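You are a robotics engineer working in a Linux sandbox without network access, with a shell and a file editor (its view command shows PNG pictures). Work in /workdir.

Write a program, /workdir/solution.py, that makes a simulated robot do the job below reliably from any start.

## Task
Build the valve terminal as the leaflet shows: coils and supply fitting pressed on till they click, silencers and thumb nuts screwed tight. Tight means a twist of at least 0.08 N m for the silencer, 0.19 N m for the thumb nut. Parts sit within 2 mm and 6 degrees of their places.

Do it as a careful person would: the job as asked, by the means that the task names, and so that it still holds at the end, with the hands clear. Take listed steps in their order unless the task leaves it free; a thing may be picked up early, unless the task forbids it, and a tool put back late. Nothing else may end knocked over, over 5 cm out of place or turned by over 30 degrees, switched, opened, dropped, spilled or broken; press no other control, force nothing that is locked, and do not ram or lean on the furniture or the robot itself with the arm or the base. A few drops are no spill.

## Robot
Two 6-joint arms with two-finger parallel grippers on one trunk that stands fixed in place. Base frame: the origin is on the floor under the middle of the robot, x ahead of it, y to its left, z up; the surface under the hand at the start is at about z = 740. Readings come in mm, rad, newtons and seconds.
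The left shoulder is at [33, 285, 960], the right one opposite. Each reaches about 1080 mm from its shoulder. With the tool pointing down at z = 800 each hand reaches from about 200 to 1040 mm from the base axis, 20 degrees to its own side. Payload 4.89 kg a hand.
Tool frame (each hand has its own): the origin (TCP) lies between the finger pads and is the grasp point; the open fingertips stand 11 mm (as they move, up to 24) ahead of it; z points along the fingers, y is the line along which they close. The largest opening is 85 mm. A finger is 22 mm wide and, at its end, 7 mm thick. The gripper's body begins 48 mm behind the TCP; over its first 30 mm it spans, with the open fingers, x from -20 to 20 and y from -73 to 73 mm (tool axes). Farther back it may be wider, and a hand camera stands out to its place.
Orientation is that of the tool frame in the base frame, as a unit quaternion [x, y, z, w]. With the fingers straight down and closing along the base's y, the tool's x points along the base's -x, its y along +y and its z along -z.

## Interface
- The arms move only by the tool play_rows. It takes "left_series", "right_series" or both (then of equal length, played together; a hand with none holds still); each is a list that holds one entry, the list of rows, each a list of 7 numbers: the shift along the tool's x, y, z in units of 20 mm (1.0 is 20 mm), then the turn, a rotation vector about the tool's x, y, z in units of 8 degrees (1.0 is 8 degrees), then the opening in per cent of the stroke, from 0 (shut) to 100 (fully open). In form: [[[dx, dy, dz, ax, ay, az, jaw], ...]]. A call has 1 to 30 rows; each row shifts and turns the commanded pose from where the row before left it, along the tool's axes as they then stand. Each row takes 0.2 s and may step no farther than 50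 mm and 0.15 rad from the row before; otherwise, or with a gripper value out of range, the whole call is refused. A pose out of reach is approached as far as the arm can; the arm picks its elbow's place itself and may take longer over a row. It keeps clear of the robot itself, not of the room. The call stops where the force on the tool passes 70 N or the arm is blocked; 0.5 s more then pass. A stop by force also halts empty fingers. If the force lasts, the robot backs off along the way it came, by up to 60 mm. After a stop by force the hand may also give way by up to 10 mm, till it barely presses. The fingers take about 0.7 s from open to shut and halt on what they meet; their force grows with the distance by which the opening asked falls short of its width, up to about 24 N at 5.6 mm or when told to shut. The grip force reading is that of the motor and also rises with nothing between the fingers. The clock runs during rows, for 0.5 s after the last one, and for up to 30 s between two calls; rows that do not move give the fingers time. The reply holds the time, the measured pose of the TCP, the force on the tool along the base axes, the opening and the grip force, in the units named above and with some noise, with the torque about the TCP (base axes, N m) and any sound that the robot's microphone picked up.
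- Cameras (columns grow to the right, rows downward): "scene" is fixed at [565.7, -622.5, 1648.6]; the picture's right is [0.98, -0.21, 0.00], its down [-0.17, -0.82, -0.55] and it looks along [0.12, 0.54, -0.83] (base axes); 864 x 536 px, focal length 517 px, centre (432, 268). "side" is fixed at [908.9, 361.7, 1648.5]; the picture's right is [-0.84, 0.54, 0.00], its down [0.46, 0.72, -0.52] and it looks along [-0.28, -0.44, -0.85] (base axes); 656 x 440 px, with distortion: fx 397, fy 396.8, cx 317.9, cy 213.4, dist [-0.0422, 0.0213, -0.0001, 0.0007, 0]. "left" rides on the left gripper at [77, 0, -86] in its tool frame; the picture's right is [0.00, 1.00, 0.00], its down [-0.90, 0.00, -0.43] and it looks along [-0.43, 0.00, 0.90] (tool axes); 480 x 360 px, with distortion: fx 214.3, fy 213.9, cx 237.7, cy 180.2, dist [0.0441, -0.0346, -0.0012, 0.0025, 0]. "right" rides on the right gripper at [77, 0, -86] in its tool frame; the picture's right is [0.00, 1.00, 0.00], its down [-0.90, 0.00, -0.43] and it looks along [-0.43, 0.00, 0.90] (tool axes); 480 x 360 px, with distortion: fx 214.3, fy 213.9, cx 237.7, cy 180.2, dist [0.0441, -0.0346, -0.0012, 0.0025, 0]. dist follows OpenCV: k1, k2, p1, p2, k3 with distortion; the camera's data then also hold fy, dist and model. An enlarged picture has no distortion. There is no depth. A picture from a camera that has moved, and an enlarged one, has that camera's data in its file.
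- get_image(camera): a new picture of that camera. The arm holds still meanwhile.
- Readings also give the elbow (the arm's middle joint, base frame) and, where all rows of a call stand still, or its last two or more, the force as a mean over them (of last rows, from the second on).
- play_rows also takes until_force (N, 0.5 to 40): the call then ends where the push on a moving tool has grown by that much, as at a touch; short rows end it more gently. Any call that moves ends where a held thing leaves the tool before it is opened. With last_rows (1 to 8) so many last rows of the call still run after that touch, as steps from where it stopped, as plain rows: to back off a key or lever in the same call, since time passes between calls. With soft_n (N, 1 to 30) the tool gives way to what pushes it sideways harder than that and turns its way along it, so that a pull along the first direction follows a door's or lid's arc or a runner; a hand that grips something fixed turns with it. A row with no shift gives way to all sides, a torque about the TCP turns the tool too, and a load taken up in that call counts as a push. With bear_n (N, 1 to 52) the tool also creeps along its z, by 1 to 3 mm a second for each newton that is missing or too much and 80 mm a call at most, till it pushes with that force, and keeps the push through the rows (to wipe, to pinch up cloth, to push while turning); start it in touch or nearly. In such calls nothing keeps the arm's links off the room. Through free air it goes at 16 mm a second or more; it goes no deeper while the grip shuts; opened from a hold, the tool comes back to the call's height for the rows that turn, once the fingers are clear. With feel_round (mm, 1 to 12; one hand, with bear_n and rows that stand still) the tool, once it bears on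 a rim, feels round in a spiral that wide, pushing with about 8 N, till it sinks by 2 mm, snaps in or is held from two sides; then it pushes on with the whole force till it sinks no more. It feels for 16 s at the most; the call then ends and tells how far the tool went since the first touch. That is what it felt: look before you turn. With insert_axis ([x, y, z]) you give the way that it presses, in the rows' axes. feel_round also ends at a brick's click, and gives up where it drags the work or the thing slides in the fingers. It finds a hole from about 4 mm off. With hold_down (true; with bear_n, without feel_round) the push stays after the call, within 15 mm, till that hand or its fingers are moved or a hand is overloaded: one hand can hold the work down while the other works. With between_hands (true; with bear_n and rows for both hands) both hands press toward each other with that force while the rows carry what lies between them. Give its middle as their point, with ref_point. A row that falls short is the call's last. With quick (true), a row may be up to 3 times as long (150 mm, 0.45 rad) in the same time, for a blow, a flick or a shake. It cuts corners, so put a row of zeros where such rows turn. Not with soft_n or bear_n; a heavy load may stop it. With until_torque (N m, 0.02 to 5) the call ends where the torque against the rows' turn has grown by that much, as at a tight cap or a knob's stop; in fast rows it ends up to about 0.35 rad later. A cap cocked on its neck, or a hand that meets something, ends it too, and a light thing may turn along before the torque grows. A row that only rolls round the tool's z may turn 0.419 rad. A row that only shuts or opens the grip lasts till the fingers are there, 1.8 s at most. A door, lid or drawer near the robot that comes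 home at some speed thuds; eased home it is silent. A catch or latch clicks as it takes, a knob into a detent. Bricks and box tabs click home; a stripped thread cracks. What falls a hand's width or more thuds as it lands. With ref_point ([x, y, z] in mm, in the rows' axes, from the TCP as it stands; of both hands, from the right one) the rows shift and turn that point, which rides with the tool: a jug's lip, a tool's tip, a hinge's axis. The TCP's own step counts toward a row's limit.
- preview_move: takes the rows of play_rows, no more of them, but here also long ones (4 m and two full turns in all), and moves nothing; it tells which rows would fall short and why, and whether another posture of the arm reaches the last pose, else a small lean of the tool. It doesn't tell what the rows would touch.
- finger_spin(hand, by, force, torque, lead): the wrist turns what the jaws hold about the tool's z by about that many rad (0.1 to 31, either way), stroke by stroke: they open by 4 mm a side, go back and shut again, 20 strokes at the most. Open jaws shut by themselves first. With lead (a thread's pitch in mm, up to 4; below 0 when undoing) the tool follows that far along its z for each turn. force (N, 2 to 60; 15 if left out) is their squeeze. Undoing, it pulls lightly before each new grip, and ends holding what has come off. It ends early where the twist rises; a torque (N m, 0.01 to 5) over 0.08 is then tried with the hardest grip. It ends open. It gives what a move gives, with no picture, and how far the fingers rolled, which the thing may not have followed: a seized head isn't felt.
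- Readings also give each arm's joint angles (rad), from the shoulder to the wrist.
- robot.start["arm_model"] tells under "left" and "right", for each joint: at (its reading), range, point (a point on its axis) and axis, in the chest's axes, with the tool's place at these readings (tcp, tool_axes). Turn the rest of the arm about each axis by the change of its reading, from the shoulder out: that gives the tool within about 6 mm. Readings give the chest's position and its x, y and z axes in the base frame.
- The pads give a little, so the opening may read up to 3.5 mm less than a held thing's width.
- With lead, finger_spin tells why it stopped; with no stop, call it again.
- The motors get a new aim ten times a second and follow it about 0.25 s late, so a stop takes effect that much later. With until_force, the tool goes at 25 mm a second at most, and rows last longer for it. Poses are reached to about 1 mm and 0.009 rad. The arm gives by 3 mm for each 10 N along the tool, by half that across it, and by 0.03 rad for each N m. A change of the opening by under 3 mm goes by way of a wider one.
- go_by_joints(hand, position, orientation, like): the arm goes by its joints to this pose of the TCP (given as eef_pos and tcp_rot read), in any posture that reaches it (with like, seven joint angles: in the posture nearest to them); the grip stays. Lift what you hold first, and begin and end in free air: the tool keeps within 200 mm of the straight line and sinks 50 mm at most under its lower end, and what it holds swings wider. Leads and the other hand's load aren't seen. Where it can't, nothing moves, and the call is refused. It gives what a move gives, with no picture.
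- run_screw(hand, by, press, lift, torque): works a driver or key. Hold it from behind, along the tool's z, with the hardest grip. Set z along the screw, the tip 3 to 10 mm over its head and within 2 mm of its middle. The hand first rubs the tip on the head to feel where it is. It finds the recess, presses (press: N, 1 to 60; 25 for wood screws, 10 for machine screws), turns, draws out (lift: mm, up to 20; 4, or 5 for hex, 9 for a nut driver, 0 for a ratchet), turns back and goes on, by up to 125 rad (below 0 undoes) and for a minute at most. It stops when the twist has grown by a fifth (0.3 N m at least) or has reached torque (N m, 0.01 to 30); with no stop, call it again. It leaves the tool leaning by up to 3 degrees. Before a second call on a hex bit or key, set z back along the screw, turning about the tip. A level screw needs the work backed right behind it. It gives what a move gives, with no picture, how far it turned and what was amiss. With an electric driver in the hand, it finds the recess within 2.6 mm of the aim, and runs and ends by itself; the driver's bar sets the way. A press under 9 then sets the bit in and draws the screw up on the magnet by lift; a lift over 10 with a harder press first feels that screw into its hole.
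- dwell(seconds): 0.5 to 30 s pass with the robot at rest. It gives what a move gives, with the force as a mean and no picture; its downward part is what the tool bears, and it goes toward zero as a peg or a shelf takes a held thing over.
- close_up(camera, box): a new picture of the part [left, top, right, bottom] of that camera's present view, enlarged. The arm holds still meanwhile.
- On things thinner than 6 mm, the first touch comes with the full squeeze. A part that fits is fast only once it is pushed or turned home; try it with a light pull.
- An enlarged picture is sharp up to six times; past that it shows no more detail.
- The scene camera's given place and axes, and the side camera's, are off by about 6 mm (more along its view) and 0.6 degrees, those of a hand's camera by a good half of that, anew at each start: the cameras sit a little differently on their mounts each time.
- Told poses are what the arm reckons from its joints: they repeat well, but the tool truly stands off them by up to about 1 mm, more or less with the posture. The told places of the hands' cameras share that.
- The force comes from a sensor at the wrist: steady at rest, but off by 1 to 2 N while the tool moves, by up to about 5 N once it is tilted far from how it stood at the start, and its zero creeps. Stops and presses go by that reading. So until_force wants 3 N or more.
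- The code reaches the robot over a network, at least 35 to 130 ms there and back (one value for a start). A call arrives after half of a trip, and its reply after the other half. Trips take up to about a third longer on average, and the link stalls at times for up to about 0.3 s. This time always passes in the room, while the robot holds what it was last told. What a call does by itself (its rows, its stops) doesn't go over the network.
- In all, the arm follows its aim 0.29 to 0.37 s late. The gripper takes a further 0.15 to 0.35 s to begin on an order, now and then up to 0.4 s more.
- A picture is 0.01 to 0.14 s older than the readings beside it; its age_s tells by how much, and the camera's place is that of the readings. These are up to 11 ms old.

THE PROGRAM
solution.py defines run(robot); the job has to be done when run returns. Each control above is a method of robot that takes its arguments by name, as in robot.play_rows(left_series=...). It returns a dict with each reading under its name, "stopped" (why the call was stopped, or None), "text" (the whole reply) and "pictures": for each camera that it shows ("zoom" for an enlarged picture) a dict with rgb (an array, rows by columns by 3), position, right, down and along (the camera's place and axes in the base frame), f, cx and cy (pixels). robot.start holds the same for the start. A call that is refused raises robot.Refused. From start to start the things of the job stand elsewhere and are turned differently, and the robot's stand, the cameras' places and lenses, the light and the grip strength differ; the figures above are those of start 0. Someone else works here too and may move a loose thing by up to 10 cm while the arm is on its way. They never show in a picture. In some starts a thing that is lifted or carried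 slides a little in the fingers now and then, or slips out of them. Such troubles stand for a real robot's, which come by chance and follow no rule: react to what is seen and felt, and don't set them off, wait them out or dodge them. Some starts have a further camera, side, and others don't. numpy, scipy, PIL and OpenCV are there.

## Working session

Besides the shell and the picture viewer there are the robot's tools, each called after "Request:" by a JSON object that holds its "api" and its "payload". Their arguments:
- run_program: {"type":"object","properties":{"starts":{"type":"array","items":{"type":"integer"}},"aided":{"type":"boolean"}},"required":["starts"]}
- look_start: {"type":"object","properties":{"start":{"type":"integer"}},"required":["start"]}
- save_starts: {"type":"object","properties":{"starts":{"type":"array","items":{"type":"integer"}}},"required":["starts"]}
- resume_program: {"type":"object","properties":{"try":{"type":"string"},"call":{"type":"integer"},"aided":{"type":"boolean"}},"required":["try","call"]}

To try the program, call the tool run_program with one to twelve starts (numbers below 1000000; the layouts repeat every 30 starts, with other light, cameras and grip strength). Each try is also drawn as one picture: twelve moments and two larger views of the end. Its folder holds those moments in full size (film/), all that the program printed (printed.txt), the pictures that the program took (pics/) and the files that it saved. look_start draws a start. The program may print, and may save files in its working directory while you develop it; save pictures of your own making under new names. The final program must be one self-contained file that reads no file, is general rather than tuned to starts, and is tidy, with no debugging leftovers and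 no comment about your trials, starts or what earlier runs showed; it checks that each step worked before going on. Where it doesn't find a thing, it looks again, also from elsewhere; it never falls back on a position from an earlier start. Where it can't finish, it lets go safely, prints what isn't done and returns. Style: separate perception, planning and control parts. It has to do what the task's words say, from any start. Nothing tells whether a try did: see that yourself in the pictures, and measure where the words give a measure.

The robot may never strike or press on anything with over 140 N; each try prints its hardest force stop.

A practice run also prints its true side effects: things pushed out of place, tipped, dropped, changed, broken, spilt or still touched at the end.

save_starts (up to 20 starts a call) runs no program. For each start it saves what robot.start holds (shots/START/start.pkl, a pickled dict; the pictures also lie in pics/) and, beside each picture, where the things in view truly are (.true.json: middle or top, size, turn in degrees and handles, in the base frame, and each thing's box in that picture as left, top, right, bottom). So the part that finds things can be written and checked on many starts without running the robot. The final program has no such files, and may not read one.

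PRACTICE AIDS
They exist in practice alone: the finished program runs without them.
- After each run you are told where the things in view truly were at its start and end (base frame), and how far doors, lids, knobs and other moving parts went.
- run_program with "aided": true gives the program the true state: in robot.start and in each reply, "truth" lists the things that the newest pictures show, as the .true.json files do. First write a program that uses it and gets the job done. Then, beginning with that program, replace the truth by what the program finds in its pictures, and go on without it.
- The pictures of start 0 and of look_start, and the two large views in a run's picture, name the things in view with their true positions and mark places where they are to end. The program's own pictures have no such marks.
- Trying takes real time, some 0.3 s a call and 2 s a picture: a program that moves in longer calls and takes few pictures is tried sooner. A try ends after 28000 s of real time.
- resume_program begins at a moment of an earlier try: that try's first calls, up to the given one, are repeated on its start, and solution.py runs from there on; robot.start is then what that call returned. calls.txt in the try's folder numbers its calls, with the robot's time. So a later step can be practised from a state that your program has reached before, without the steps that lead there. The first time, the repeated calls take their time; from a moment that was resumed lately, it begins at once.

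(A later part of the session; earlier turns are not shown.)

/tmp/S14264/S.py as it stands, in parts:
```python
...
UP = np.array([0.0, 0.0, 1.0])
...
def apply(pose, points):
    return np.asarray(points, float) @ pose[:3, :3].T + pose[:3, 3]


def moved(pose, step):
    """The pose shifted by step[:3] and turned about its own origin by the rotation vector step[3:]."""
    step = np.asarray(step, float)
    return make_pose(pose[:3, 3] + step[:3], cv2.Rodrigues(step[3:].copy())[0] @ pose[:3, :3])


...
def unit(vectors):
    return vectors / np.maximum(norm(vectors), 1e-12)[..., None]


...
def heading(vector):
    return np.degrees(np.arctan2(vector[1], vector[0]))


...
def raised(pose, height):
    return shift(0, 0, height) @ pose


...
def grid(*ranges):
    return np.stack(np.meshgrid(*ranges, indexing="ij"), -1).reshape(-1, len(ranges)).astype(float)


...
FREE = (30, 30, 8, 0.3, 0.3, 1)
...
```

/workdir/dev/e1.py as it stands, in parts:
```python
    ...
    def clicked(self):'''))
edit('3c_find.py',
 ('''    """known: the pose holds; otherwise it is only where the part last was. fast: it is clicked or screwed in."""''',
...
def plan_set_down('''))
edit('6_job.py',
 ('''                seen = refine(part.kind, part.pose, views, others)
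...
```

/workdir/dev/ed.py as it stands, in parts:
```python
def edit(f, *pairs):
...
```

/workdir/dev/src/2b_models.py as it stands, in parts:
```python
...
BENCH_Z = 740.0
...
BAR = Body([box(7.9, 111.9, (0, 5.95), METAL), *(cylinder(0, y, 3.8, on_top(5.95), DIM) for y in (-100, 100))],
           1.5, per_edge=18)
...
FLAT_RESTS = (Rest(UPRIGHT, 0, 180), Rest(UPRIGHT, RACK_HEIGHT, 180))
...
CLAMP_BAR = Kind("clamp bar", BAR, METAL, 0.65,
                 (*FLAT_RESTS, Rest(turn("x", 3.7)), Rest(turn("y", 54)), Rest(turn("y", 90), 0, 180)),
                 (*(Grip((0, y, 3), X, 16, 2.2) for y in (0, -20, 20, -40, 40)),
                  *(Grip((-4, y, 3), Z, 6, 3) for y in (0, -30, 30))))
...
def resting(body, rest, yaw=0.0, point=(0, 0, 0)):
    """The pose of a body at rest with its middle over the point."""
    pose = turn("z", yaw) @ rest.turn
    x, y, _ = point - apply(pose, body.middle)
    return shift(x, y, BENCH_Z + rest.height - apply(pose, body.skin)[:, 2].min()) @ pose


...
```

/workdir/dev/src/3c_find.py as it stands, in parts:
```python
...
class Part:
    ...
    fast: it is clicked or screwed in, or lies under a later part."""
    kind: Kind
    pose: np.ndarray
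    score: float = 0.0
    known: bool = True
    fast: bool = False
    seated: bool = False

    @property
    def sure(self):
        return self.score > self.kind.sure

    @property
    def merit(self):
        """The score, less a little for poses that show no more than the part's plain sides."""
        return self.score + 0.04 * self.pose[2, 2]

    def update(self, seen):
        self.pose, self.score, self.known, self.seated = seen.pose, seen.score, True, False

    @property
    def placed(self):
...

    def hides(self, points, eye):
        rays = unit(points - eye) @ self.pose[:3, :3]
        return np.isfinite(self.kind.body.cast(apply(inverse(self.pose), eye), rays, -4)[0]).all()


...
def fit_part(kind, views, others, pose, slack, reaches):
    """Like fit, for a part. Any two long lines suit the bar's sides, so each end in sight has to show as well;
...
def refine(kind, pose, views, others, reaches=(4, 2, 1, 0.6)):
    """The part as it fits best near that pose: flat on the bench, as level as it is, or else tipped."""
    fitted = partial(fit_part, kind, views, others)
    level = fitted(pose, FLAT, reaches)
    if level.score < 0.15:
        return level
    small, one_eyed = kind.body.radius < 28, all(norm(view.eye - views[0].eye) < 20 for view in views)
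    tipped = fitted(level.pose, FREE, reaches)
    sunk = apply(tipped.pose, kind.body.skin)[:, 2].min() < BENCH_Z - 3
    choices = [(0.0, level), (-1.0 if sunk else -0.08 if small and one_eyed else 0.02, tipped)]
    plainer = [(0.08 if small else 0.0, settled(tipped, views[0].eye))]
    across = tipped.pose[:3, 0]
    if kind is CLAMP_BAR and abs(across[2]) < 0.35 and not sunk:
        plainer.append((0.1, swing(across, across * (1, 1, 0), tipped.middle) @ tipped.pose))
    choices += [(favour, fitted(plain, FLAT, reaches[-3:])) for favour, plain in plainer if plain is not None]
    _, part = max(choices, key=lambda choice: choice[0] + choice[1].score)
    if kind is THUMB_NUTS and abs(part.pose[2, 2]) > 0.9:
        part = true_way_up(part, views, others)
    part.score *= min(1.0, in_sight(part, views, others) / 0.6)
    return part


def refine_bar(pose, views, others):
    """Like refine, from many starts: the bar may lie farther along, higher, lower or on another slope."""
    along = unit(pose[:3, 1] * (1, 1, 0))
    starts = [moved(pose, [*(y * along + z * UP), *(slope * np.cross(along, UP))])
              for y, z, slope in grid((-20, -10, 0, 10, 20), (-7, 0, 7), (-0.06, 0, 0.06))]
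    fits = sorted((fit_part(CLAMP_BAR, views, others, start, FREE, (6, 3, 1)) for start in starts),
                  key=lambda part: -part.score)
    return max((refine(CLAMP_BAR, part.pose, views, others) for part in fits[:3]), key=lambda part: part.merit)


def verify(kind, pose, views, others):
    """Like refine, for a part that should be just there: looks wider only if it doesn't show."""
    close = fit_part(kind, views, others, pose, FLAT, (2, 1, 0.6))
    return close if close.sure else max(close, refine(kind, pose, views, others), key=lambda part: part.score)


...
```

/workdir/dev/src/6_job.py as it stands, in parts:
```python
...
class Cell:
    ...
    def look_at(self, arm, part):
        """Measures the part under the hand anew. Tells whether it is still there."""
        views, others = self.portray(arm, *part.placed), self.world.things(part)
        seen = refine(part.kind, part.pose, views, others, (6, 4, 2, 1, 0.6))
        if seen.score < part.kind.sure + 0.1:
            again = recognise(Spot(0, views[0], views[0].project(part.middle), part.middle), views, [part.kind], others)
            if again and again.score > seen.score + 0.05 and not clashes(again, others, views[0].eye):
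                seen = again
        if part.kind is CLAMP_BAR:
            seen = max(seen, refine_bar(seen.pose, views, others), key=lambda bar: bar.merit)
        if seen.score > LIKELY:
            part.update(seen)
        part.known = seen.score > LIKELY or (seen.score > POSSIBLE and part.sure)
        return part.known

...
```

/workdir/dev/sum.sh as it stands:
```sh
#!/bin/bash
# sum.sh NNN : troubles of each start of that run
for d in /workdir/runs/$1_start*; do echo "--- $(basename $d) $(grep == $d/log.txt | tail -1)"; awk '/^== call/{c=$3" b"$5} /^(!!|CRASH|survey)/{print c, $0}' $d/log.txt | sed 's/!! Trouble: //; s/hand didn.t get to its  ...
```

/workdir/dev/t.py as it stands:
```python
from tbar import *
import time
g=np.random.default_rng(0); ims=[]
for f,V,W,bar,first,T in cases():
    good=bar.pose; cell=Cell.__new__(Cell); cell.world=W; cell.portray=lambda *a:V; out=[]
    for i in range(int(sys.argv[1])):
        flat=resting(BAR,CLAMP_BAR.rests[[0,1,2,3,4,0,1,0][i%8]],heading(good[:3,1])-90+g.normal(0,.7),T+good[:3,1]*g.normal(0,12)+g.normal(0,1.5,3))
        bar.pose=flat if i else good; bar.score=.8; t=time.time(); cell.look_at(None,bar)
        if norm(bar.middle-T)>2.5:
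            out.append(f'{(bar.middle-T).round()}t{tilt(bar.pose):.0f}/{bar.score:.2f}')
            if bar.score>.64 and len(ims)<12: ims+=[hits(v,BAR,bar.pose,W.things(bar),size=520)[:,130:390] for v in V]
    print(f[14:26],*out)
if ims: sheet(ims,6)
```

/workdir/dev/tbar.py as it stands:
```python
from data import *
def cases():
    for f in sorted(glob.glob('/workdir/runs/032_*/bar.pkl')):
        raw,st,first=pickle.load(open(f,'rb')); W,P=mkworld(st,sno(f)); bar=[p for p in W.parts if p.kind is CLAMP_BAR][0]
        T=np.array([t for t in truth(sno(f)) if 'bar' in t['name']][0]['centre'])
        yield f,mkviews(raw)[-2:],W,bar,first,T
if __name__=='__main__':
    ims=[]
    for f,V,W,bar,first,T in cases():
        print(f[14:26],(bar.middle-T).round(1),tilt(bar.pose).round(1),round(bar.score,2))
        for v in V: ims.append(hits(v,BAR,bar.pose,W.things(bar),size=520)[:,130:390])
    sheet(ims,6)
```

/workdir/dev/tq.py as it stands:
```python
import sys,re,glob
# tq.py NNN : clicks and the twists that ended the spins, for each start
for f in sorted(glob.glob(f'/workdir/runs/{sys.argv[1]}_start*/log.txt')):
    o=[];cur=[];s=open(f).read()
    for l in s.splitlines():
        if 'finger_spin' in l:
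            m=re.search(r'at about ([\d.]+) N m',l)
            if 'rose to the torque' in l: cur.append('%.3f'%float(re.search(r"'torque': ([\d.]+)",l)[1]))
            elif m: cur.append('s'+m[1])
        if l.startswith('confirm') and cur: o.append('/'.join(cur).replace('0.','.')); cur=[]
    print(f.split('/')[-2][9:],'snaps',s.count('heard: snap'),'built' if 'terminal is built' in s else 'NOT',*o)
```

```bash
cd /workdir/dev; cat > e.py <<'EOF'
from ed import edit
edit('3c_find.py',
('''    def hides(self, points, eye):
''','''    @property
    def sunk(self):
        return apply(self.pose, self.kind.body.skin)[:, 2].min() < BENCH_Z - 3

    def hides(self, points, eye):
'''),
('''    sunk = apply(tipped.pose, kind.body.skin)[:, 2].min() < BENCH_Z - 3
    choices = [(0.0, level), (-1.0 if sunk else -0.08''','''    choices = [(0.0, level), (-1.0 if tipped.sunk else -0.08'''),
('abs(across[2]) < 0.35 and not sunk:','abs(across[2]) < 0.35 and not tipped.sunk:'),
(('def refine_bar(','def verify('),'''def refine_bar(bar, views, others):
    """Like refine, from many starts: the bar may lie farther along, higher, lower, flat or on another slope."""
    along = unit(bar.pose[:3, 1] * (1, 1, 0))
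    flat = resting(BAR, FLAT_RESTS[0], heading(along) - 90, bar.middle)
    starts = [moved(pose, [*(y * along + z * UP), *(slope * np.cross(along, UP))])
              for pose in (bar.pose, raised(flat, 7))
              for y, z, slope in grid((-20, -10, 0, 10, 20), (-7, 0, 7), (-0.06, 0, 0.06))]
    fits = (fit_part(CLAMP_BAR, views, others, start, FREE, (6, 3, 1)) for start in starts)
    best = sorted((part for part in fits if not part.sunk), key=lambda part: -part.score)[:3]
    return max([bar, *(refine(CLAMP_BAR, part.pose, views, others) for part in best)], key=lambda part: part.merit)


'''))
edit('6_job.py',
('''            seen = max(seen, refine_bar(seen.pose, views, others), key=lambda bar: bar.merit)
''','''            seen = refine_bar(seen, views, others)
'''))
EOF
cat ed.py; python e.py; grep -n "def refine_bar" -A16 src/3c_find.py; grep -n "FLAT_RESTS =" -A2 src/2b_models.py; cat data.py | head -30
```

```text
def edit(f, *pairs):
    f = f if '/' in f else '/workdir/dev/src/' + f
    s=open(f).read()
    for a,b in pairs:
        if isinstance(a,tuple):
            i=s.index(a[0]); j=s.index(a[1],i) if a[1] else len(s); s=s[:i]+b+s[j:]
        else:
            assert s.count(a)==1,(f,a,s.count(a)); s=s.replace(a,b)
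    open(f,'w').write(s)
258:def refine_bar(bar, views, others):
259-    """Like refine, from many starts: the bar may lie farther along, higher, lower, flat or on another slope."""
260-    along = unit(bar.pose[:3, 1] * (1, 1, 0))
261-    flat = resting(BAR, FLAT_RESTS[0], heading(along) - 90, bar.middle)
262-    starts = [moved(pose, [*(y * along + z * UP), *(slope * np.cross(along, UP))])
263-              for pose in (bar.pose, raised(flat, 7))
264-              for y, z, slope in grid((-20, -10, 0, 10, 20), (-7, 0, 7), (-0.06, 0, 0.06))]
265-    fits = (fit_part(CLAMP_BAR, views, others, start, FREE, (6, 3, 1)) for start in starts)
266-    best = sorted((part for part in fits if not part.sunk), key=lambda part: -part.score)[:3]
267-    return max([bar, *(refine(CLAMP_BAR, part.pose, views, others) for part in best)], key=lambda part: part.merit)
268-
269-
270-def verify(kind, pose, views, others):
271-    """Like refine, for a part that should be just there: looks wider only if it doesn't show."""
272-    close = fit_part(kind, views, others, pose, FLAT, (2, 1, 0.6))
273-    return close if close.sure else max(close, refine(kind, pose, views, others), key=lambda part: part.score)
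274-
71:FLAT_RESTS = (Rest(UPRIGHT, 0, 180), Rest(UPRIGHT, RACK_HEIGHT, 180))
72-
73-SUPPLY_FITTING = Kind("supply fitting", FITTING, BLUE, 0.58, ROUND_RESTS,
import sys,glob,pickle,os,types
import numpy as np, cv2
sys.path.insert(0,'/workdir/dev')
def source(parts='*'):
    return ''.join(open(f).read() for f in sorted(glob.glob('/workdir/dev/src/*.py')))
_d=f'/tmp/S{os.getpid()}'; os.makedirs(_d,exist_ok=True); open(_d+'/S.py','w').write(source()); sys.path.insert(0,_d)
import S
from S import *
from truth import truth
np.set_printoptions(precision=2,suppress=True,linewidth=160)
def mkview(d,cam):
    v=View.__new__(View); v.rgb=d['rgb']; v.f=d['f']; v.centre=d['centre']; v.size=np.array(v.rgb.shape[1::-1]); v.tool=d['tool']; v.opening=d['opening']; v.camera=cam; return v
def runs():
    r={}
    for f in sorted(glob.glob('/workdir/runs/*/views.pkl')): r[int(f.split('start')[1].split('/')[0])]=os.path.dirname(f)
    return r
def load(s):
    p=runs()[s]; raw=pickle.load(open(p+'/views.pkl','rb')); cams={h:Camera() for h in('left','right')}
    V=[(h,t,mkview(d,cams[h])) for h,t,d in raw]
    if not os.path.exists(p+'/cal.pkl'):
        cal={}
        for h in cams:
            top=[v for a,t,v in V if a==h and t=='top'][0]
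            cams[h].balance(top,grid(np.arange(580,921,10),np.arange(-280,281,10),[BENCH_Z])); M=find_manifold(top)
            M2,sc=calibrate(cams[h],[v for a,t,v in V if a==h and t=='calib'],M,[v for a,t,v in V if a==h and t=='pads'][0])
            cal[h]=(M2,cams[h].mount,cams[h].tint,cams[h].level)
        pickle.dump(cal,open(p+'/cal.pkl','wb'))
    cal=pickle.load(open(p+'/cal.pkl','rb'))
    for h in cams: _,cams[h].mount,cams[h].tint,cams[h].level=cal[h]
    return V,{h:cal[h][0] for h in cal}
```

```bash
cd /workdir/dev; export OMP_NUM_THREADS=1 OPENBLAS_NUM_THREADS=1; time timeout 570 python -u t.py 9
```

```text
032_start108
032_start121
032_start175 [-1.  2. -7.]t0/0.59
032_start177
032_start189 [11. 21. -5.]t91/0.65
032_start67/
real	4m13.164s
user	4m8.931s
sys	0m1.230s
```

```bash
cd /workdir/dev; cat tsurv.py; cat mk.sh; ls ../runs | tail -30
```

```text
from data import *
import time
ALL=[SUPPLY_FITTING,*[SILENCERS]*2,*[SEAL_PLATES]*4,VALVES[BLUE],VALVES[BLUE],VALVES[RED],VALVES[GOLD],*[COILS]*4,CLAMP_BAR,*[THUMB_NUTS]*2]
for pat in sys.argv[1:]:
  for f in sorted(glob.glob(f'/workdir/runs/{pat}/d000_views.pkl')):
    raw,st,_=pickle.load(open(f,'rb')); V=mkviews(raw); W,P=mkworld(st,sno(f)); t=time.time()
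    F=find_parts(V,ALL,W.fixed,W.bench); miss=[]
    for T in truth(sno(f)%30):
        c=[norm(p.middle-T['centre']) for p in F if p.kind.name in T['name']]
        if not c or min(c)>5: miss.append((T['name'],T['centre'],c and round(float(min(c)))))
    print(f.split('/')[-2],len(F),f'{time.time()-t:.0f}s',*[ps(p) for p in F if p.score<p.kind.sure+.03 or (tilt(p.pose)>25 and p.kind is not SEAL_PLATES)],*(['MISS']+miss if miss else []),flush=True)
#!/bin/bash
# mk.sh [resume-state [stop]]
cd /workdir; cat dev/src/*.py dev/log.py dev/hooks.py > solution.py
[ -n "$1" ] && printf "RESUME = '$1'\nSTOP = ${2:-18}\n" >> solution.py
cd /tmp; python -c "import runpy; runpy.run_path('/workdir/solution.py')"; date
028_start179
028_start180
028_start181
029_start181
029_start182
029_start183
029_start184
029_start185
029_start186
029_start187
029_start188
029_start189
029_start190
029_start191
029_start192
030_start189
031_start107
031_start108
031_start121
031_start175
031_start177
031_start189
031_start192
031_start67
032_start108
032_start121
032_start175
032_start177
032_start189
032_start67
```

```bash
cd /workdir/dev; export OMP_NUM_THREADS=1 OPENBLAS_NUM_THREADS=1; (timeout 560 python -u tsurv.py '029_start18[1-6]' > /tmp/a.txt 2>&1 &) ; timeout 560 python -u tsurv.py '029_start18[7-9]' '029_start19*' | cut -c1-400; sleep 5; cut -c1-400 /tmp/a.txt; ./mk.sh
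```

```text
029_start187 18 13s supply fitting[ 477. -218.  747.]t85s0.72
029_start188 18 11s
029_start189 18 11s MISS ('clamp bar', [588.0, 11.0, 754.0], 17)
029_start190 18 24s
029_start191 18 16s
029_start192 18 11s MISS ('clamp bar', [661.0, 34.0, 750.0], 6)
029_start181 18 11s
029_start182 18 11s red valve[564. 502. 760.]t0s0.61
029_start183 18 13s coil[ 891. -134.  754.]t180s0.82
029_start184 18 16s
029_start185 18 17s
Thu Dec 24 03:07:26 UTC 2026
```

Request:
{"api": "run_program", "payload": {"starts": [193,194,195,196,197,198,199,200,201,202,203,204]}}

```text
start 193: the program ran to its end; ended at 1415 s after 485 calls; force stops 0; side effects: none; picture: runs/033_start193/film.png
truly, at the start (base frame, mm): seal plate middle [726.0, 287.0, 742.0], turned -104.0 degrees; blue valve middle [876.0, -42.0, 760.0], turned -135.0 degrees; seal plate middle [645.0, 323.0, 753.0], turned -100.0 degrees; red valve middle [744.0, 377.0, 760.0], turned -103.0 degrees; seal plate middle [695.0, 241.0, 744.0], turned -96.0 degrees; gold valve middle [831.0, 234.0, 760.0], turned -29.0 degrees; seal plate middle [627.0, 141.0, 742.0], turned -99.0 degrees; blue valve middle [702.0, 108.0, 760.0], turned 4.0 degrees; clamp bar middle [605.0, -17.0, 743.0], turned -91.0 degrees; solenoid coil middle [994.0, -269.0, 754.0], turned 45.0 degrees; solenoid coil middle [889.0, -289.0, 754.0], turned 5.0 degrees; solenoid coil middle [751.0, -247.0, 754.0], turned -114.0 degrees; solenoid coil middle [696.0, -80.0, 754.0], turned -120.0 degrees; silencer middle [805.0, -275.0, 761.0], turned -107.0 degrees; thumb nut middle [592.0, -240.0, 747.0], turned -103.0 degrees; silencer middle [670.0, 7.0, 761.0], turned -179.0 degrees
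truly, at the end (base frame, mm): seal plate middle [772.0, -24.0, 766.0], turned -90.0 degrees; blue valve middle [787.0, 52.0, 789.0], turned -89.0 degrees; seal plate middle [772.0, 14.0, 766.0], turned -90.0 degrees; red valve middle [786.0, 14.0, 789.0], turned -89.0 degrees; seal plate middle [772.0, -62.0, 766.0], turned -90.0 degrees; gold valve middle [786.0, -24.0, 789.0], turned -90.0 degrees; seal plate middle [772.0, 52.0, 766.0], turned -89.0 degrees; blue valve middle [786.0, -62.0, 789.0], turned -90.0 degrees; clamp bar middle [769.0, -5.0, 802.0], turned -90.0 degrees; solenoid coil middle [818.0, -63.0, 797.0], turned -90.0 degrees; solenoid coil middle [818.0, -24.0, 797.0], turned -90.0 degrees; solenoid coil middle [818.0, 14.0, 797.0], turned -89.0 degrees; solenoid coil middle [819.0, 53.0, 797.0], turned -89.0 degrees; silencer middle [800.0, -142.0, 785.0], turned -84.0 degrees; thumb nut middle [770.0, -105.0, 812.0], turned -110.0 degrees; silencer middle [800.0, 132.0, 785.0], turned 177.0 degrees

start 194: the program ran to its end; ended at 1594 s after 537 calls; force stops 0; side effects: none; picture: runs/033_start194/film.png
truly, at the start (base frame, mm): seal plate middle [678.0, 373.0, 748.0], turned -89.0 degrees; blue valve middle [860.0, 240.0, 760.0], turned 127.0 degrees; seal plate middle [693.0, 315.0, 753.0], turned -94.0 degrees; red valve middle [860.0, 380.0, 760.0], turned -142.0 degrees; seal plate middle [697.0, 242.0, 753.0], turned -92.0 degrees; gold valve middle [957.0, 207.0, 760.0], turned -12.0 degrees; seal plate middle [704.0, 136.0, 742.0], turned -122.0 degrees; blue valve middle [774.0, 333.0, 760.0], turned -178.0 degrees; clamp bar middle [737.0, -104.0, 743.0], turned -94.0 degrees; solenoid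 coil middle [855.0, -349.0, 754.0], turned -95.0 degrees; solenoid coil middle [1051.0, -181.0, 754.0], turned -97.0 degrees; solenoid coil middle [837.0, -304.0, 754.0], turned -79.0 degrees; solenoid coil middle [669.0, -140.0, 754.0], turned 43.0 degrees; silencer middle [771.0, -281.0, 761.0], turned 166.0 degrees; thumb nut middle [857.0, -254.0, 747.0], turned 83.0 degrees; silencer middle [966.0, 17.0, 761.0], turned 21.0 degrees
truly, at the end (base frame, mm): seal plate middle [822.0, -63.0, 766.0], turned -90.0 degrees; blue valve middle [836.0, -62.0, 789.0], turned -91.0 degrees; seal plate middle [822.0, 51.0, 766.0], turned -90.0 degrees; red valve middle [837.0, 14.0, 789.0], turned -90.0 degrees; seal plate middle [822.0, 14.0, 766.0], turned -90.0 degrees; gold valve middle [837.0, -24.0, 789.0], turned -89.0 degrees; seal plate middle [822.0, -24.0, 766.0], turned -90.0 degrees; blue valve middle [836.0, 52.0, 789.0], turned -89.0 degrees; clamp bar middle [820.0, -6.0, 802.0], turned -90.0 degrees; solenoid coil middle [869.0, 14.0, 797.0], turned -90.0 degrees; solenoid coil middle [868.0, -63.0, 797.0], turned -90.0 degrees; solenoid coil middle [869.0, -24.0, 797.0], turned -90.0 degrees; solenoid coil middle [868.0, 53.0, 797.0], turned -89.0 degrees; silencer middle [850.0, -142.0, 785.0], turned -174.0 degrees; thumb nut middle [820.0, -105.0, 812.0], turned 78.0 degrees; silencer middle [850.0, 132.0, 785.0], turned 42.0 degrees

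start 195: the program ran to its end; ended at 1372 s after 477 calls; force stops 0; side effects: none; picture: runs/033_start195/film.png
truly, at the start (base frame, mm): seal plate middle [750.0, 283.0, 742.0], turned -96.0 degrees; blue valve middle [809.0, 116.0, 760.0], turned 58.0 degrees; seal plate middle [669.0, 225.0, 752.0], turned -93.0 degrees; red valve middle [620.0, 41.0, 760.0], turned -97.0 degrees; seal plate middle [654.0, 179.0, 753.0], turned -87.0 degrees; gold valve middle [951.0, 230.0, 760.0], turned -71.0 degrees; seal plate middle [624.0, 121.0, 751.0], turned -84.0 degrees; blue valve middle [783.0, 201.0, 760.0], turned -81.0 degrees; clamp bar middle [600.0, -103.0, 743.0], turned -86.0 degrees; solenoid coil middle [875.0, -66.0, 754.0], turned 173.0 degrees; solenoid coil middle [880.0, -375.0, 754.0], turned -7.0 degrees; solenoid coil middle [697.0, -203.0, 754.0], turned 143.0 degrees; solenoid coil middle [905.0, -456.0, 754.0], turned -100.0 degrees; silencer middle [905.0, -111.0, 761.0], turned -132.0 degrees; thumb nut middle [671.0, -68.0, 747.0], turned 27.0 degrees; silencer middle [883.0, -151.0, 761.0], turned -44.0 degrees
truly, at the end (base frame, mm): seal plate middle [772.0, -86.0, 766.0], turned -91.0 degrees; blue valve middle [787.0, -162.0, 789.0], turned -90.0 degrees; seal plate middle [772.0, -162.0, 766.0], turned -91.0 degrees; red valve middle [787.0, -86.0, 789.0], turned -89.0 degrees; seal plate middle [772.0, -49.0, 766.0], turned -90.0 degrees; gold valve middle [786.0, -124.0, 789.0], turned -89.0 degrees; seal plate middle [772.0, -124.0, 766.0], turned -90.0 degrees; blue valve middle [787.0, -48.0, 789.0], turned -89.0 degrees; clamp bar middle [770.0, -106.0, 802.0], turned -90.0 degrees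; solenoid coil middle [819.0, -162.0, 797.0], turned -89.0 degrees; solenoid coil middle [819.0, -85.0, 797.0], turned -89.0 degrees; solenoid coil middle [818.0, -123.0, 797.0], turned -90.0 degrees; solenoid coil middle [819.0, -47.0, 797.0], turned -89.0 degrees; silencer middle [800.0, -242.0, 785.0], turned -151.0 degrees; thumb nut middle [770.0, -5.0, 812.0], turned -73.0 degrees; silencer middle [800.0, 32.0, 785.0], turned -34.0 degrees

start 196: the program ran to its end; ended at 1400 s after 472 calls; force stops 0; side effects: none; picture: runs/033_start196/film.png
truly, at the start (base frame, mm): seal plate middle [648.0, 395.0, 753.0], turned -90.0 degrees; blue valve middle [641.0, 466.0, 760.0], turned 27.0 degrees; seal plate middle [644.0, 344.0, 753.0], turned -96.0 degrees; red valve middle [775.0, 411.0, 760.0], turned -128.0 degrees; seal plate middle [649.0, 287.0, 753.0], turned -91.0 degrees; gold valve middle [848.0, 228.0, 760.0], turned -103.0 degrees; seal plate middle [737.0, 252.0, 742.0], turned -118.0 degrees; blue valve middle [690.0, 150.0, 760.0], turned 16.0 degrees; clamp bar middle [591.0, 63.0, 743.0], turned -84.0 degrees; solenoid coil middle [882.0, -147.0, 754.0], turned -170.0 degrees; solenoid coil middle [885.0, -223.0, 754.0], turned -13.0 degrees; solenoid coil middle [593.0, -297.0, 754.0], turned 153.0 degrees; solenoid coil middle [608.0, -121.0, 754.0], turned 112.0 degrees; silencer middle [698.0, -104.0, 761.0], turned -123.0 degrees; thumb nut middle [826.0, -184.0, 747.0], turned -148.0 degrees; silencer middle [889.0, 22.0, 761.0], turned -31.0 degrees
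truly, at the end (base frame, mm): seal plate middle [772.0, 26.0, 766.0], turned -90.0 degrees; blue valve middle [787.0, 102.0, 789.0], turned -90.0 degrees; seal plate middle [772.0, 64.0, 766.0], turned -90.0 degrees; red valve middle [786.0, 64.0, 789.0], turned -89.0 degrees; seal plate middle [772.0, 102.0, 766.0], turned -90.0 degrees; gold valve middle [786.0, 26.0, 789.0], turned -89.0 degrees; seal plate middle [772.0, -12.0, 766.0], turned -90.0 degrees; blue valve middle [786.0, -12.0, 789.0], turned -90.0 degrees; clamp bar middle [770.0, 45.0, 802.0], turned -90.0 degrees; solenoid coil middle [818.0, 27.0, 797.0], turned -89.0 degrees; solenoid coil middle [818.0, -12.0, 797.0], turned -90.0 degrees; solenoid coil middle [818.0, 64.0, 797.0], turned -89.0 degrees; solenoid coil middle [819.0, 102.0, 797.0], turned -90.0 degrees; silencer middle [800.0, 182.0, 785.0], turned -123.0 degrees; thumb nut middle [770.0, -55.0, 812.0], turned -158.0 degrees; silencer middle [800.0, -92.0, 785.0], turned -37.0 degrees

start 197: the program ran to its end; ended at 1459 s after 534 calls; force stops 0; side effects: none; picture: runs/033_start197/film.png
truly, at the start (base frame, mm): seal plate middle [640.0, 440.0, 753.0], turned -92.0 degrees; blue valve middle [766.0, 449.0, 760.0], turned -152.0 degrees; seal plate middle [656.0, 402.0, 753.0], turned -93.0 degrees; red valve middle [867.0, 308.0, 760.0], turned 76.0 degrees; seal plate middle [752.0, 340.0, 742.0], turned -67.0 degrees; gold valve middle [896.0, 200.0, 760.0], turned 11.0 degrees; seal plate middle [606.0, 255.0, 742.0], turned -77.0 degrees; blue valve middle [1002.0, 480.0, 760.0], turned -112.0 degrees; clamp bar middle [658.0, 110.0, 754.0], turned -95.0 degrees; solenoid coil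 middle [912.0, -235.0, 754.0], turned 4.0 degrees; solenoid coil middle [696.0, -197.0, 754.0], turned -56.0 degrees; solenoid coil middle [884.0, -160.0, 754.0], turned 120.0 degrees; solenoid coil middle [698.0, -93.0, 754.0], turned -101.0 degrees; silencer middle [848.0, -117.0, 761.0], turned 167.0 degrees; thumb nut middle [877.0, 67.0, 747.0], turned -29.0 degrees; silencer middle [680.0, -50.0, 761.0], turned -11.0 degrees
truly, at the end (base frame, mm): seal plate middle [772.0, 76.0, 766.0], turned 90.0 degrees; blue valve middle [787.0, 152.0, 789.0], turned -89.0 degrees; seal plate middle [772.0, 152.0, 766.0], turned -90.0 degrees; red valve middle [787.0, 114.0, 789.0], turned -90.0 degrees; seal plate middle [772.0, 114.0, 766.0], turned -90.0 degrees; gold valve middle [787.0, 76.0, 789.0], turned -90.0 degrees; seal plate middle [772.0, 38.0, 766.0], turned -90.0 degrees; blue valve middle [787.0, 37.0, 789.0], turned -90.0 degrees; clamp bar middle [770.0, 95.0, 802.0], turned -90.0 degrees; solenoid coil middle [819.0, 114.0, 797.0], turned -90.0 degrees; solenoid coil middle [819.0, 37.0, 797.0], turned -90.0 degrees; solenoid coil middle [819.0, 76.0, 797.0], turned -90.0 degrees; solenoid coil middle [819.0, 153.0, 797.0], turned -89.0 degrees; silencer middle [800.0, -42.0, 785.0], turned -177.0 degrees; thumb nut middle [770.0, -5.0, 812.0], turned -71.0 degrees; silencer middle [800.0, 232.0, 785.0], turned 18.0 degrees

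start 198: the program ran to its end; ended at 2122 s after 675 calls; force stops 0; side effects: none; picture: runs/033_start198/film.png
truly, at the start (base frame, mm): seal plate middle [535.0, 378.0, 742.0], turned -86.0 degrees; blue valve middle [478.0, 83.0, 760.0], turned -156.0 degrees; seal plate middle [554.0, 310.0, 753.0], turned -85.0 degrees; red valve middle [654.0, 207.0, 760.0], turned 116.0 degrees; seal plate middle [526.0, 261.0, 752.0], turned -85.0 degrees; gold valve middle [817.0, 323.0, 760.0], turned 95.0 degrees; seal plate middle [570.0, 113.0, 742.0], turned -114.0 degrees; blue valve middle [656.0, 324.0, 760.0], turned -91.0 degrees; clamp bar middle [572.0, -81.0, 748.0], turned -73.0 degrees; solenoid coil middle [611.0, -258.0, 754.0], turned 158.0 degrees; solenoid coil middle [796.0, -309.0, 754.0], turned -84.0 degrees; solenoid coil middle [493.0, -99.0, 754.0], turned 175.0 degrees; solenoid coil middle [680.0, -270.0, 754.0], turned 31.0 degrees; silencer middle [646.0, -175.0, 748.0], turned -91.0 degrees; thumb nut middle [677.0, -328.0, 747.0], turned 35.0 degrees; silencer middle [746.0, -115.0, 761.0], turned -76.0 degrees
truly, at the end (base frame, mm): seal plate middle [672.0, -24.0, 766.0], turned -90.0 degrees; blue valve middle [686.0, -62.0, 789.0], turned -90.0 degrees; seal plate middle [672.0, 14.0, 766.0], turned -90.0 degrees; red valve middle [687.0, 14.0, 789.0], turned -89.0 degrees; seal plate middle [672.0, -62.0, 766.0], turned -90.0 degrees; gold valve middle [687.0, -24.0, 789.0], turned -90.0 degrees; seal plate middle [672.0, 52.0, 766.0], turned -90.0 degrees; blue valve middle [686.0, 52.0, 789.0], turned -90.0 degrees; clamp bar middle [671.0, -5.0, 802.0], turned 90.0 degrees; solenoid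 coil middle [719.0, -24.0, 797.0], turned -90.0 degrees; solenoid coil middle [718.0, 52.0, 797.0], turned -90.0 degrees; solenoid coil middle [719.0, 15.0, 797.0], turned -89.0 degrees; solenoid coil middle [718.0, -62.0, 797.0], turned -90.0 degrees; silencer middle [700.0, -142.0, 785.0], turned 154.0 degrees; thumb nut middle [670.0, 95.0, 812.0], turned -50.0 degrees; silencer middle [700.0, 132.0, 785.0], turned -62.0 degrees

start 199: the program ran to its end; ended at 1507 s after 519 calls; force stops 0; side effects: none; picture: runs/033_start199/film.png
truly, at the start (base frame, mm): seal plate middle [670.0, 422.0, 748.0], turned -81.0 degrees; blue valve middle [742.0, 119.0, 760.0], turned -157.0 degrees; seal plate middle [793.0, 349.0, 742.0], turned -87.0 degrees; red valve middle [800.0, 419.0, 760.0], turned -64.0 degrees; seal plate middle [672.0, 319.0, 751.0], turned -85.0 degrees; gold valve middle [874.0, 230.0, 760.0], turned -109.0 degrees; seal plate middle [695.0, 245.0, 753.0], turned -80.0 degrees; blue valve middle [964.0, 352.0, 760.0], turned -125.0 degrees; clamp bar middle [679.0, 30.0, 754.0], turned -92.0 degrees; solenoid coil middle [726.0, -327.0, 754.0], turned -16.0 degrees; solenoid coil middle [855.0, -309.0, 754.0], turned 175.0 degrees; solenoid coil middle [633.0, -80.0, 754.0], turned 119.0 degrees; solenoid coil middle [1031.0, -289.0, 754.0], turned 66.0 degrees; silencer middle [731.0, -82.0, 761.0], turned -116.0 degrees; thumb nut middle [875.0, -167.0, 747.0], turned -18.0 degrees; silencer middle [940.0, -219.0, 761.0], turned -63.0 degrees
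truly, at the end (base frame, mm): seal plate middle [822.0, -12.0, 766.0], turned -90.0 degrees; blue valve middle [836.0, 102.0, 789.0], turned -90.0 degrees; seal plate middle [822.0, 64.0, 766.0], turned -90.0 degrees; red valve middle [837.0, 64.0, 789.0], turned -90.0 degrees; seal plate middle [822.0, 26.0, 766.0], turned -90.0 degrees; gold valve middle [837.0, 26.0, 789.0], turned -89.0 degrees; seal plate middle [822.0, 102.0, 766.0], turned -90.0 degrees; blue valve middle [836.0, -12.0, 789.0], turned -90.0 degrees; clamp bar middle [820.0, 45.0, 802.0], turned -90.0 degrees; solenoid coil middle [869.0, 64.0, 797.0], turned -91.0 degrees; solenoid coil middle [869.0, 26.0, 797.0], turned -90.0 degrees; solenoid coil middle [868.0, 102.0, 797.0], turned -90.0 degrees; solenoid coil middle [868.0, -12.0, 797.0], turned -90.0 degrees; silencer middle [850.0, 182.0, 785.0], turned -126.0 degrees; thumb nut middle [820.0, 145.0, 812.0], turned -18.0 degrees; silencer middle [850.0, -92.0, 785.0], turned -53.0 degrees

start 200: the program ran to its end; ended at 1395 s after 469 calls; force stops 0; side effects: none; picture: runs/033_start200/film.png
truly, at the start (base frame, mm): seal plate middle [598.0, 345.0, 753.0], turned -90.0 degrees; blue valve middle [829.0, 89.0, 760.0], turned 161.0 degrees; seal plate middle [598.0, 295.0, 753.0], turned -90.0 degrees; red valve middle [521.0, 286.0, 760.0], turned 178.0 degrees; seal plate middle [598.0, 245.0, 753.0], turned -90.0 degrees; gold valve middle [559.0, 421.0, 760.0], turned 67.0 degrees; seal plate middle [598.0, 195.0, 753.0], turned -90.0 degrees; blue valve middle [760.0, 353.0, 760.0], turned 4.0 degrees; clamp bar middle [583.0, -5.0, 754.0], turned -90.0 degrees; solenoid coil middle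 [665.0, -268.0, 754.0], turned -63.0 degrees; solenoid coil middle [650.0, -94.0, 754.0], turned -3.0 degrees; solenoid coil middle [851.0, -8.0, 754.0], turned 40.0 degrees; solenoid coil middle [533.0, -273.0, 754.0], turned -145.0 degrees; silencer middle [832.0, -178.0, 761.0], turned 169.0 degrees; thumb nut middle [705.0, -359.0, 747.0], turned 134.0 degrees; silencer middle [864.0, -313.0, 761.0], turned 106.0 degrees
truly, at the end (base frame, mm): seal plate middle [722.0, -24.0, 766.0], turned -90.0 degrees; blue valve middle [736.0, 52.0, 789.0], turned -90.0 degrees; seal plate middle [722.0, -62.0, 766.0], turned -90.0 degrees; red valve middle [737.0, 14.0, 789.0], turned -89.0 degrees; seal plate middle [722.0, 14.0, 766.0], turned -90.0 degrees; gold valve middle [736.0, -24.0, 789.0], turned -90.0 degrees; seal plate middle [722.0, 52.0, 766.0], turned -90.0 degrees; blue valve middle [736.0, -62.0, 789.0], turned -90.0 degrees; clamp bar middle [720.0, -5.0, 802.0], turned -90.0 degrees; solenoid coil middle [768.0, 52.0, 797.0], turned -90.0 degrees; solenoid coil middle [769.0, 15.0, 797.0], turned -89.0 degrees; solenoid coil middle [768.0, -63.0, 797.0], turned -90.0 degrees; solenoid coil middle [768.0, -24.0, 797.0], turned -90.0 degrees; silencer middle [750.0, 132.0, 785.0], turned 126.0 degrees; thumb nut middle [720.0, -105.0, 812.0], turned 96.0 degrees; silencer middle [750.0, -142.0, 785.0], turned 52.0 degrees

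start 201: the program ran to its end; ended at 1715 s after 598 calls; force stops 0; side effects: none; picture: runs/033_start201/film.png
truly, at the start (base frame, mm): seal plate middle [596.0, 370.0, 744.0], turned -98.0 degrees; blue valve middle [752.0, -55.0, 760.0], turned 179.0 degrees; seal plate middle [672.0, 219.0, 742.0], turned -87.0 degrees; red valve middle [694.0, 342.0, 760.0], turned 163.0 degrees; seal plate middle [543.0, 283.0, 753.0], turned -91.0 degrees; gold valve middle [787.0, 85.0, 760.0], turned -33.0 degrees; seal plate middle [599.0, 150.0, 742.0], turned -56.0 degrees; blue valve middle [769.0, 242.0, 760.0], turned -26.0 degrees; clamp bar middle [525.0, -21.0, 754.0], turned -81.0 degrees; solenoid coil middle [751.0, -346.0, 754.0], turned 82.0 degrees; solenoid coil middle [611.0, -237.0, 754.0], turned 113.0 degrees; solenoid coil middle [591.0, -101.0, 754.0], turned -152.0 degrees; solenoid coil middle [917.0, -270.0, 754.0], turned -72.0 degrees; silencer middle [669.0, -209.0, 761.0], turned 19.0 degrees; thumb nut middle [689.0, -282.0, 747.0], turned 119.0 degrees; silencer middle [749.0, -249.0, 761.0], turned 112.0 degrees
truly, at the end (base frame, mm): seal plate middle [672.0, -62.0, 766.0], turned -91.0 degrees; blue valve middle [687.0, 52.0, 789.0], turned -90.0 degrees; seal plate middle [672.0, 14.0, 766.0], turned -90.0 degrees; red valve middle [686.0, 14.0, 789.0], turned -90.0 degrees; seal plate middle [672.0, -24.0, 766.0], turned -90.0 degrees; gold valve middle [687.0, -24.0, 789.0], turned -90.0 degrees; seal plate middle [672.0, 52.0, 766.0], turned -90.0 degrees; blue valve middle [686.0, -62.0, 789.0], turned -90.0 degrees; clamp bar middle [670.0, -4.0, 802.0], turned -90.0 degrees; solenoid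 coil middle [719.0, -24.0, 797.0], turned -89.0 degrees; solenoid coil middle [718.0, -63.0, 797.0], turned -90.0 degrees; solenoid coil middle [719.0, 52.0, 797.0], turned -90.0 degrees; solenoid coil middle [718.0, 14.0, 797.0], turned -90.0 degrees; silencer middle [700.0, 132.0, 785.0], turned -13.0 degrees; thumb nut middle [670.0, 95.0, 812.0], turned 91.0 degrees; silencer middle [700.0, -142.0, 785.0], turned 95.0 degrees

start 202: the program ran to its end; ended at 1532 s after 519 calls; force stops 0; side effects: none; picture: runs/033_start202/film.png
truly, at the start (base frame, mm): seal plate middle [621.0, 302.0, 752.0], turned -95.0 degrees; blue valve middle [702.0, 190.0, 760.0], turned 35.0 degrees; seal plate middle [578.0, 263.0, 752.0], turned -90.0 degrees; red valve middle [761.0, 341.0, 760.0], turned -178.0 degrees; seal plate middle [637.0, 96.0, 742.0], turned -66.0 degrees; gold valve middle [532.0, 41.0, 760.0], turned -164.0 degrees; seal plate middle [599.0, 172.0, 753.0], turned -94.0 degrees; blue valve middle [786.0, 210.0, 760.0], turned 168.0 degrees; clamp bar middle [643.0, -97.0, 743.0], turned -93.0 degrees; solenoid coil middle [687.0, -399.0, 754.0], turned -13.0 degrees; solenoid coil middle [869.0, -41.0, 754.0], turned 149.0 degrees; solenoid coil middle [675.0, -308.0, 754.0], turned -71.0 degrees; solenoid coil middle [772.0, -327.0, 754.0], turned -20.0 degrees; silencer middle [667.0, -236.0, 761.0], turned 70.0 degrees; thumb nut middle [839.0, -285.0, 747.0], turned -95.0 degrees; silencer middle [828.0, -198.0, 761.0], turned -165.0 degrees
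truly, at the end (base frame, mm): seal plate middle [722.0, -75.0, 766.0], turned -90.0 degrees; blue valve middle [736.0, -112.0, 789.0], turned -89.0 degrees; seal plate middle [722.0, -112.0, 766.0], turned -90.0 degrees; red valve middle [736.0, -36.0, 789.0], turned -90.0 degrees; seal plate middle [722.0, -36.0, 766.0], turned -90.0 degrees; gold valve middle [736.0, -74.0, 789.0], turned -89.0 degrees; seal plate middle [722.0, 2.0, 766.0], turned -90.0 degrees; blue valve middle [736.0, 2.0, 789.0], turned -89.0 degrees; clamp bar middle [720.0, -55.0, 802.0], turned -90.0 degrees; solenoid coil middle [768.0, -74.0, 797.0], turned -89.0 degrees; solenoid coil middle [768.0, -111.0, 797.0], turned -90.0 degrees; solenoid coil middle [768.0, 3.0, 797.0], turned -88.0 degrees; solenoid coil middle [768.0, -36.0, 797.0], turned -90.0 degrees; silencer middle [750.0, -192.0, 785.0], turned 61.0 degrees; thumb nut middle [720.0, 45.0, 812.0], turned -173.0 degrees; silencer middle [750.0, 82.0, 785.0], turned 159.0 degrees

start 203: the program ran to its end; ended at 1722 s after 608 calls; force stops 0; side effects: none; picture: runs/033_start203/film.png
truly, at the start (base frame, mm): seal plate middle [832.0, 460.0, 742.0], turned -101.0 degrees; blue valve middle [640.0, 405.0, 760.0], turned -4.0 degrees; seal plate middle [793.0, 378.0, 742.0], turned -128.0 degrees; red valve middle [924.0, 256.0, 760.0], turned 152.0 degrees; seal plate middle [707.0, 237.0, 742.0], turned -97.0 degrees; gold valve middle [625.0, 225.0, 760.0], turned 161.0 degrees; seal plate middle [690.0, 302.0, 753.0], turned -88.0 degrees; blue valve middle [939.0, 56.0, 760.0], turned 7.0 degrees; clamp bar middle [748.0, 18.0, 743.0], turned -85.0 degrees; solenoid coil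 middle [1061.0, -159.0, 754.0], turned 151.0 degrees; solenoid coil middle [888.0, -26.0, 754.0], turned 76.0 degrees; solenoid coil middle [650.0, -142.0, 754.0], turned -15.0 degrees; solenoid coil middle [777.0, -181.0, 754.0], turned 22.0 degrees; silencer middle [852.0, -284.0, 761.0], turned 157.0 degrees; thumb nut middle [914.0, -127.0, 747.0], turned 27.0 degrees; silencer middle [726.0, -162.0, 761.0], turned 30.0 degrees
truly, at the end (base frame, mm): seal plate middle [822.0, 38.0, 766.0], turned -90.0 degrees; blue valve middle [836.0, 151.0, 789.0], turned -90.0 degrees; seal plate middle [822.0, 152.0, 766.0], turned -90.0 degrees; red valve middle [836.0, 114.0, 789.0], turned -90.0 degrees; seal plate middle [822.0, 114.0, 766.0], turned -90.0 degrees; gold valve middle [836.0, 76.0, 789.0], turned -89.0 degrees; seal plate middle [822.0, 76.0, 766.0], turned -90.0 degrees; blue valve middle [837.0, 38.0, 789.0], turned -90.0 degrees; clamp bar middle [820.0, 94.0, 802.0], turned 90.0 degrees; solenoid coil middle [868.0, 76.0, 797.0], turned -89.0 degrees; solenoid coil middle [869.0, 38.0, 797.0], turned -90.0 degrees; solenoid coil middle [868.0, 151.0, 797.0], turned -90.0 degrees; solenoid coil middle [868.0, 114.0, 797.0], turned -91.0 degrees; silencer middle [850.0, -42.0, 785.0], turned -73.0 degrees; thumb nut middle [820.0, 195.0, 812.0], turned 37.0 degrees; silencer middle [850.0, 232.0, 785.0], turned 45.0 degrees

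start 204: the program ran to its end; ended at 1532 s after 499 calls; force stops 0; side effects: none; picture: runs/033_start204/film.png
truly, at the start (base frame, mm): seal plate middle [601.0, 299.0, 753.0], turned -92.0 degrees; blue valve middle [570.0, 370.0, 760.0], turned -54.0 degrees; seal plate middle [601.0, 240.0, 753.0], turned -90.0 degrees; red valve middle [828.0, 330.0, 760.0], turned 36.0 degrees; seal plate middle [694.0, 130.0, 742.0], turned -59.0 degrees; gold valve middle [743.0, 191.0, 760.0], turned 87.0 degrees; seal plate middle [596.0, 186.0, 753.0], turned -96.0 degrees; blue valve middle [856.0, 5.0, 760.0], turned 5.0 degrees; clamp bar middle [583.0, -55.0, 754.0], turned -90.0 degrees; solenoid coil middle [635.0, -129.0, 754.0], turned 70.0 degrees; solenoid coil middle [652.0, -303.0, 754.0], turned -130.0 degrees; solenoid coil middle [660.0, 14.0, 754.0], turned -158.0 degrees; solenoid coil middle [827.0, -160.0, 754.0], turned 94.0 degrees; silencer middle [529.0, 18.0, 761.0], turned 138.0 degrees; thumb nut middle [809.0, -78.0, 747.0], turned 138.0 degrees; silencer middle [522.0, -400.0, 761.0], turned 67.0 degrees
truly, at the end (base frame, mm): seal plate middle [722.0, -112.0, 766.0], turned 90.0 degrees; blue valve middle [736.0, 2.0, 789.0], turned -89.0 degrees; seal plate middle [722.0, -74.0, 766.0], turned -90.0 degrees; red valve middle [737.0, -36.0, 789.0], turned -89.0 degrees; seal plate middle [722.0, -36.0, 766.0], turned -90.0 degrees; gold valve middle [737.0, -74.0, 789.0], turned -90.0 degrees; seal plate middle [722.0, 2.0, 766.0], turned 90.0 degrees; blue valve middle [737.0, -112.0, 789.0], turned -90.0 degrees; clamp bar middle [720.0, -55.0, 802.0], turned -90.0 degrees; solenoid coil middle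 [769.0, -74.0, 797.0], turned -90.0 degrees; solenoid coil middle [768.0, 2.0, 797.0], turned -90.0 degrees; solenoid coil middle [769.0, -112.0, 797.0], turned -90.0 degrees; solenoid coil middle [769.0, -35.0, 797.0], turned -89.0 degrees; silencer middle [750.0, 82.0, 785.0], turned 109.0 degrees; thumb nut middle [720.0, -155.0, 812.0], turned 140.0 degrees; silencer middle [750.0, -192.0, 785.0], turned 57.0 degrees
```

```bash
cd /workdir/dev; ./sum.sh 033 8; python tq.py 033; grep -h -i "confirm" ../runs/033_*/log.txt | grep -i bar | cut -c1-200 | head -30
```

```text
--- 033_start193 == call 484 built 18 sim 1410s real 1306s cpu 85s
484 b18 !! The valve terminal is built.
--- 033_start194 == call 536 built 18 sim 1589s real 1441s cpu 134s
452 b16 the thumb nut isn't where it was
536 b18 !! The valve terminal is built.
--- 033_start195 == call 476 built 18 sim 1368s real 1282s cpu 81s
476 b18 !! The valve terminal is built.
--- 033_start196 == call 471 built 18 sim 1395s real 1275s cpu 81s
471 b18 !! The valve terminal is built.
--- 033_start197 == call 533 built 18 sim 1454s real 1339s cpu 88s
137 b3 the left : the held thing left the tool)
329 b12 the coil slipped out
329 b12 the left : the held thing left the tool)
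533 b18 !! The valve terminal is built.
--- 033_start198 == call 674 built 18 sim 2117s real 1982s cpu 495s
82 b1 there is no way to grasp the silencer
456 b15 the fingers missed the clamp bar
674 b18 !! The valve terminal is built.
--- 033_start199 == call 518 built 18 sim 1502s real 1372s cpu 114s
292 b11 the fingers missed the coil
518 b18 !! The valve terminal is built.
--- 033_start200 == call 468 built 18 sim 1390s real 1241s cpu 80s
468 b18 !! The valve terminal is built.
--- 033_start201 == call 597 built 18 sim 1709s real 1485s cpu 134s
57 b0 the fingers missed the supply fitting
461 b16 the right : the held thing left the tool)
597 b18 !! The valve terminal is built.
--- 033_start202 == call 518 built 18 sim 1526s real 1442s cpu 107s
256 b7 the left : the held thing left the tool)
518 b18 !! The valve terminal is built.
--- 033_start203 == call 607 built 18 sim 1717s real 1592s cpu 131s
100 b2 the right : the held thing left the tool)
129 b2 the right : the held thing left the tool)
380 b12 the left : the held thing left the tool)
393 b12 the left : the held thing left the tool)
607 b18 !! The valve terminal is built.
--- 033_start204 == call 498 built 18 sim 1527s real 1421s cpu 91s
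127 b3 the right : the held thing left the tool)
199 b6 the left : the held thing left the tool)
327 b12 the coil slipped out
327 b12 the right : the held thing left the tool)
498 b18 !! The valve terminal is built.
193 snaps 5 built .135/.135 .135/.135 .245/.220 .245/.220
194 snaps 5 built .135/.135 .135/.135 .245/.220 .245/.220
195 snaps 5 built .135/.135 .135/.135 .245/.220 .245/.220
196 snaps 5 built .135/.135 .135/.135 .245/.220 .245/.220
197 snaps 5 built .135/.135 .135/.135 .245/.220 .245/.220
198 snaps 5 built .135/.135 .135/.135 .245/.220 .245/.220
199 snaps 5 built .135/.135 .135/.135 .245/.220 .245/.220
200 snaps 5 built .135/.135 .135/.135 .245/.220 .245/.220
201 snaps 5 built .135/.135 .135/.135 .245/.220 .245/.220
202 snaps 5 built .135/.135 .135/.135 .245/.220 .245/.220
203 snaps 5 built .135/.135 .135/.135 .245/.220 .245/.220
204 snaps 5 built .135/.135 .135/.135 .220/.220 .245/.220
confirm d84 clamp bar [ 0.   0.1  0.  -0.   0.  -0.3] 0.75
confirm d86 clamp bar [ 0.1 -0.1 -0.  -0.   0.  -0. ] 0.7
confirm d82 clamp bar [ 0.2 -0.4  0.  -0.  -0.  -0. ] 0.75
confirm d82 clamp bar [ 0.4  0.2  0.1 -0.   0.  -0.1] 0.72
confirm d86 clamp bar [-0.5 -0.4  0.   0.   0.  -0. ] 0.83
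confirm d122 clamp bar [ 0.8  0.4  0.  -0.  -0.   0.1] 0.81
confirm d84 clamp bar [-0.1  0.6  0.   0.   0.  -0.1] 0.82
confirm d80 clamp bar [ 0.4 -0.4  0.  -0.  -0.   0. ] 0.77
confirm d90 clamp bar [ 0.3  0.4 -0.  -0.  -0.  -0. ] 0.72
confirm d86 clamp bar [ 0.1 -0.3  0.  -0.   0.  -0.3] 0.74
confirm d98 clamp bar [ 0.1 -0.6  0.1 -0.   0.   0.1] 0.73
confirm d87 clamp bar [ 0.1 -0.1  0.  -0.  -0.   0. ] 0.72
```

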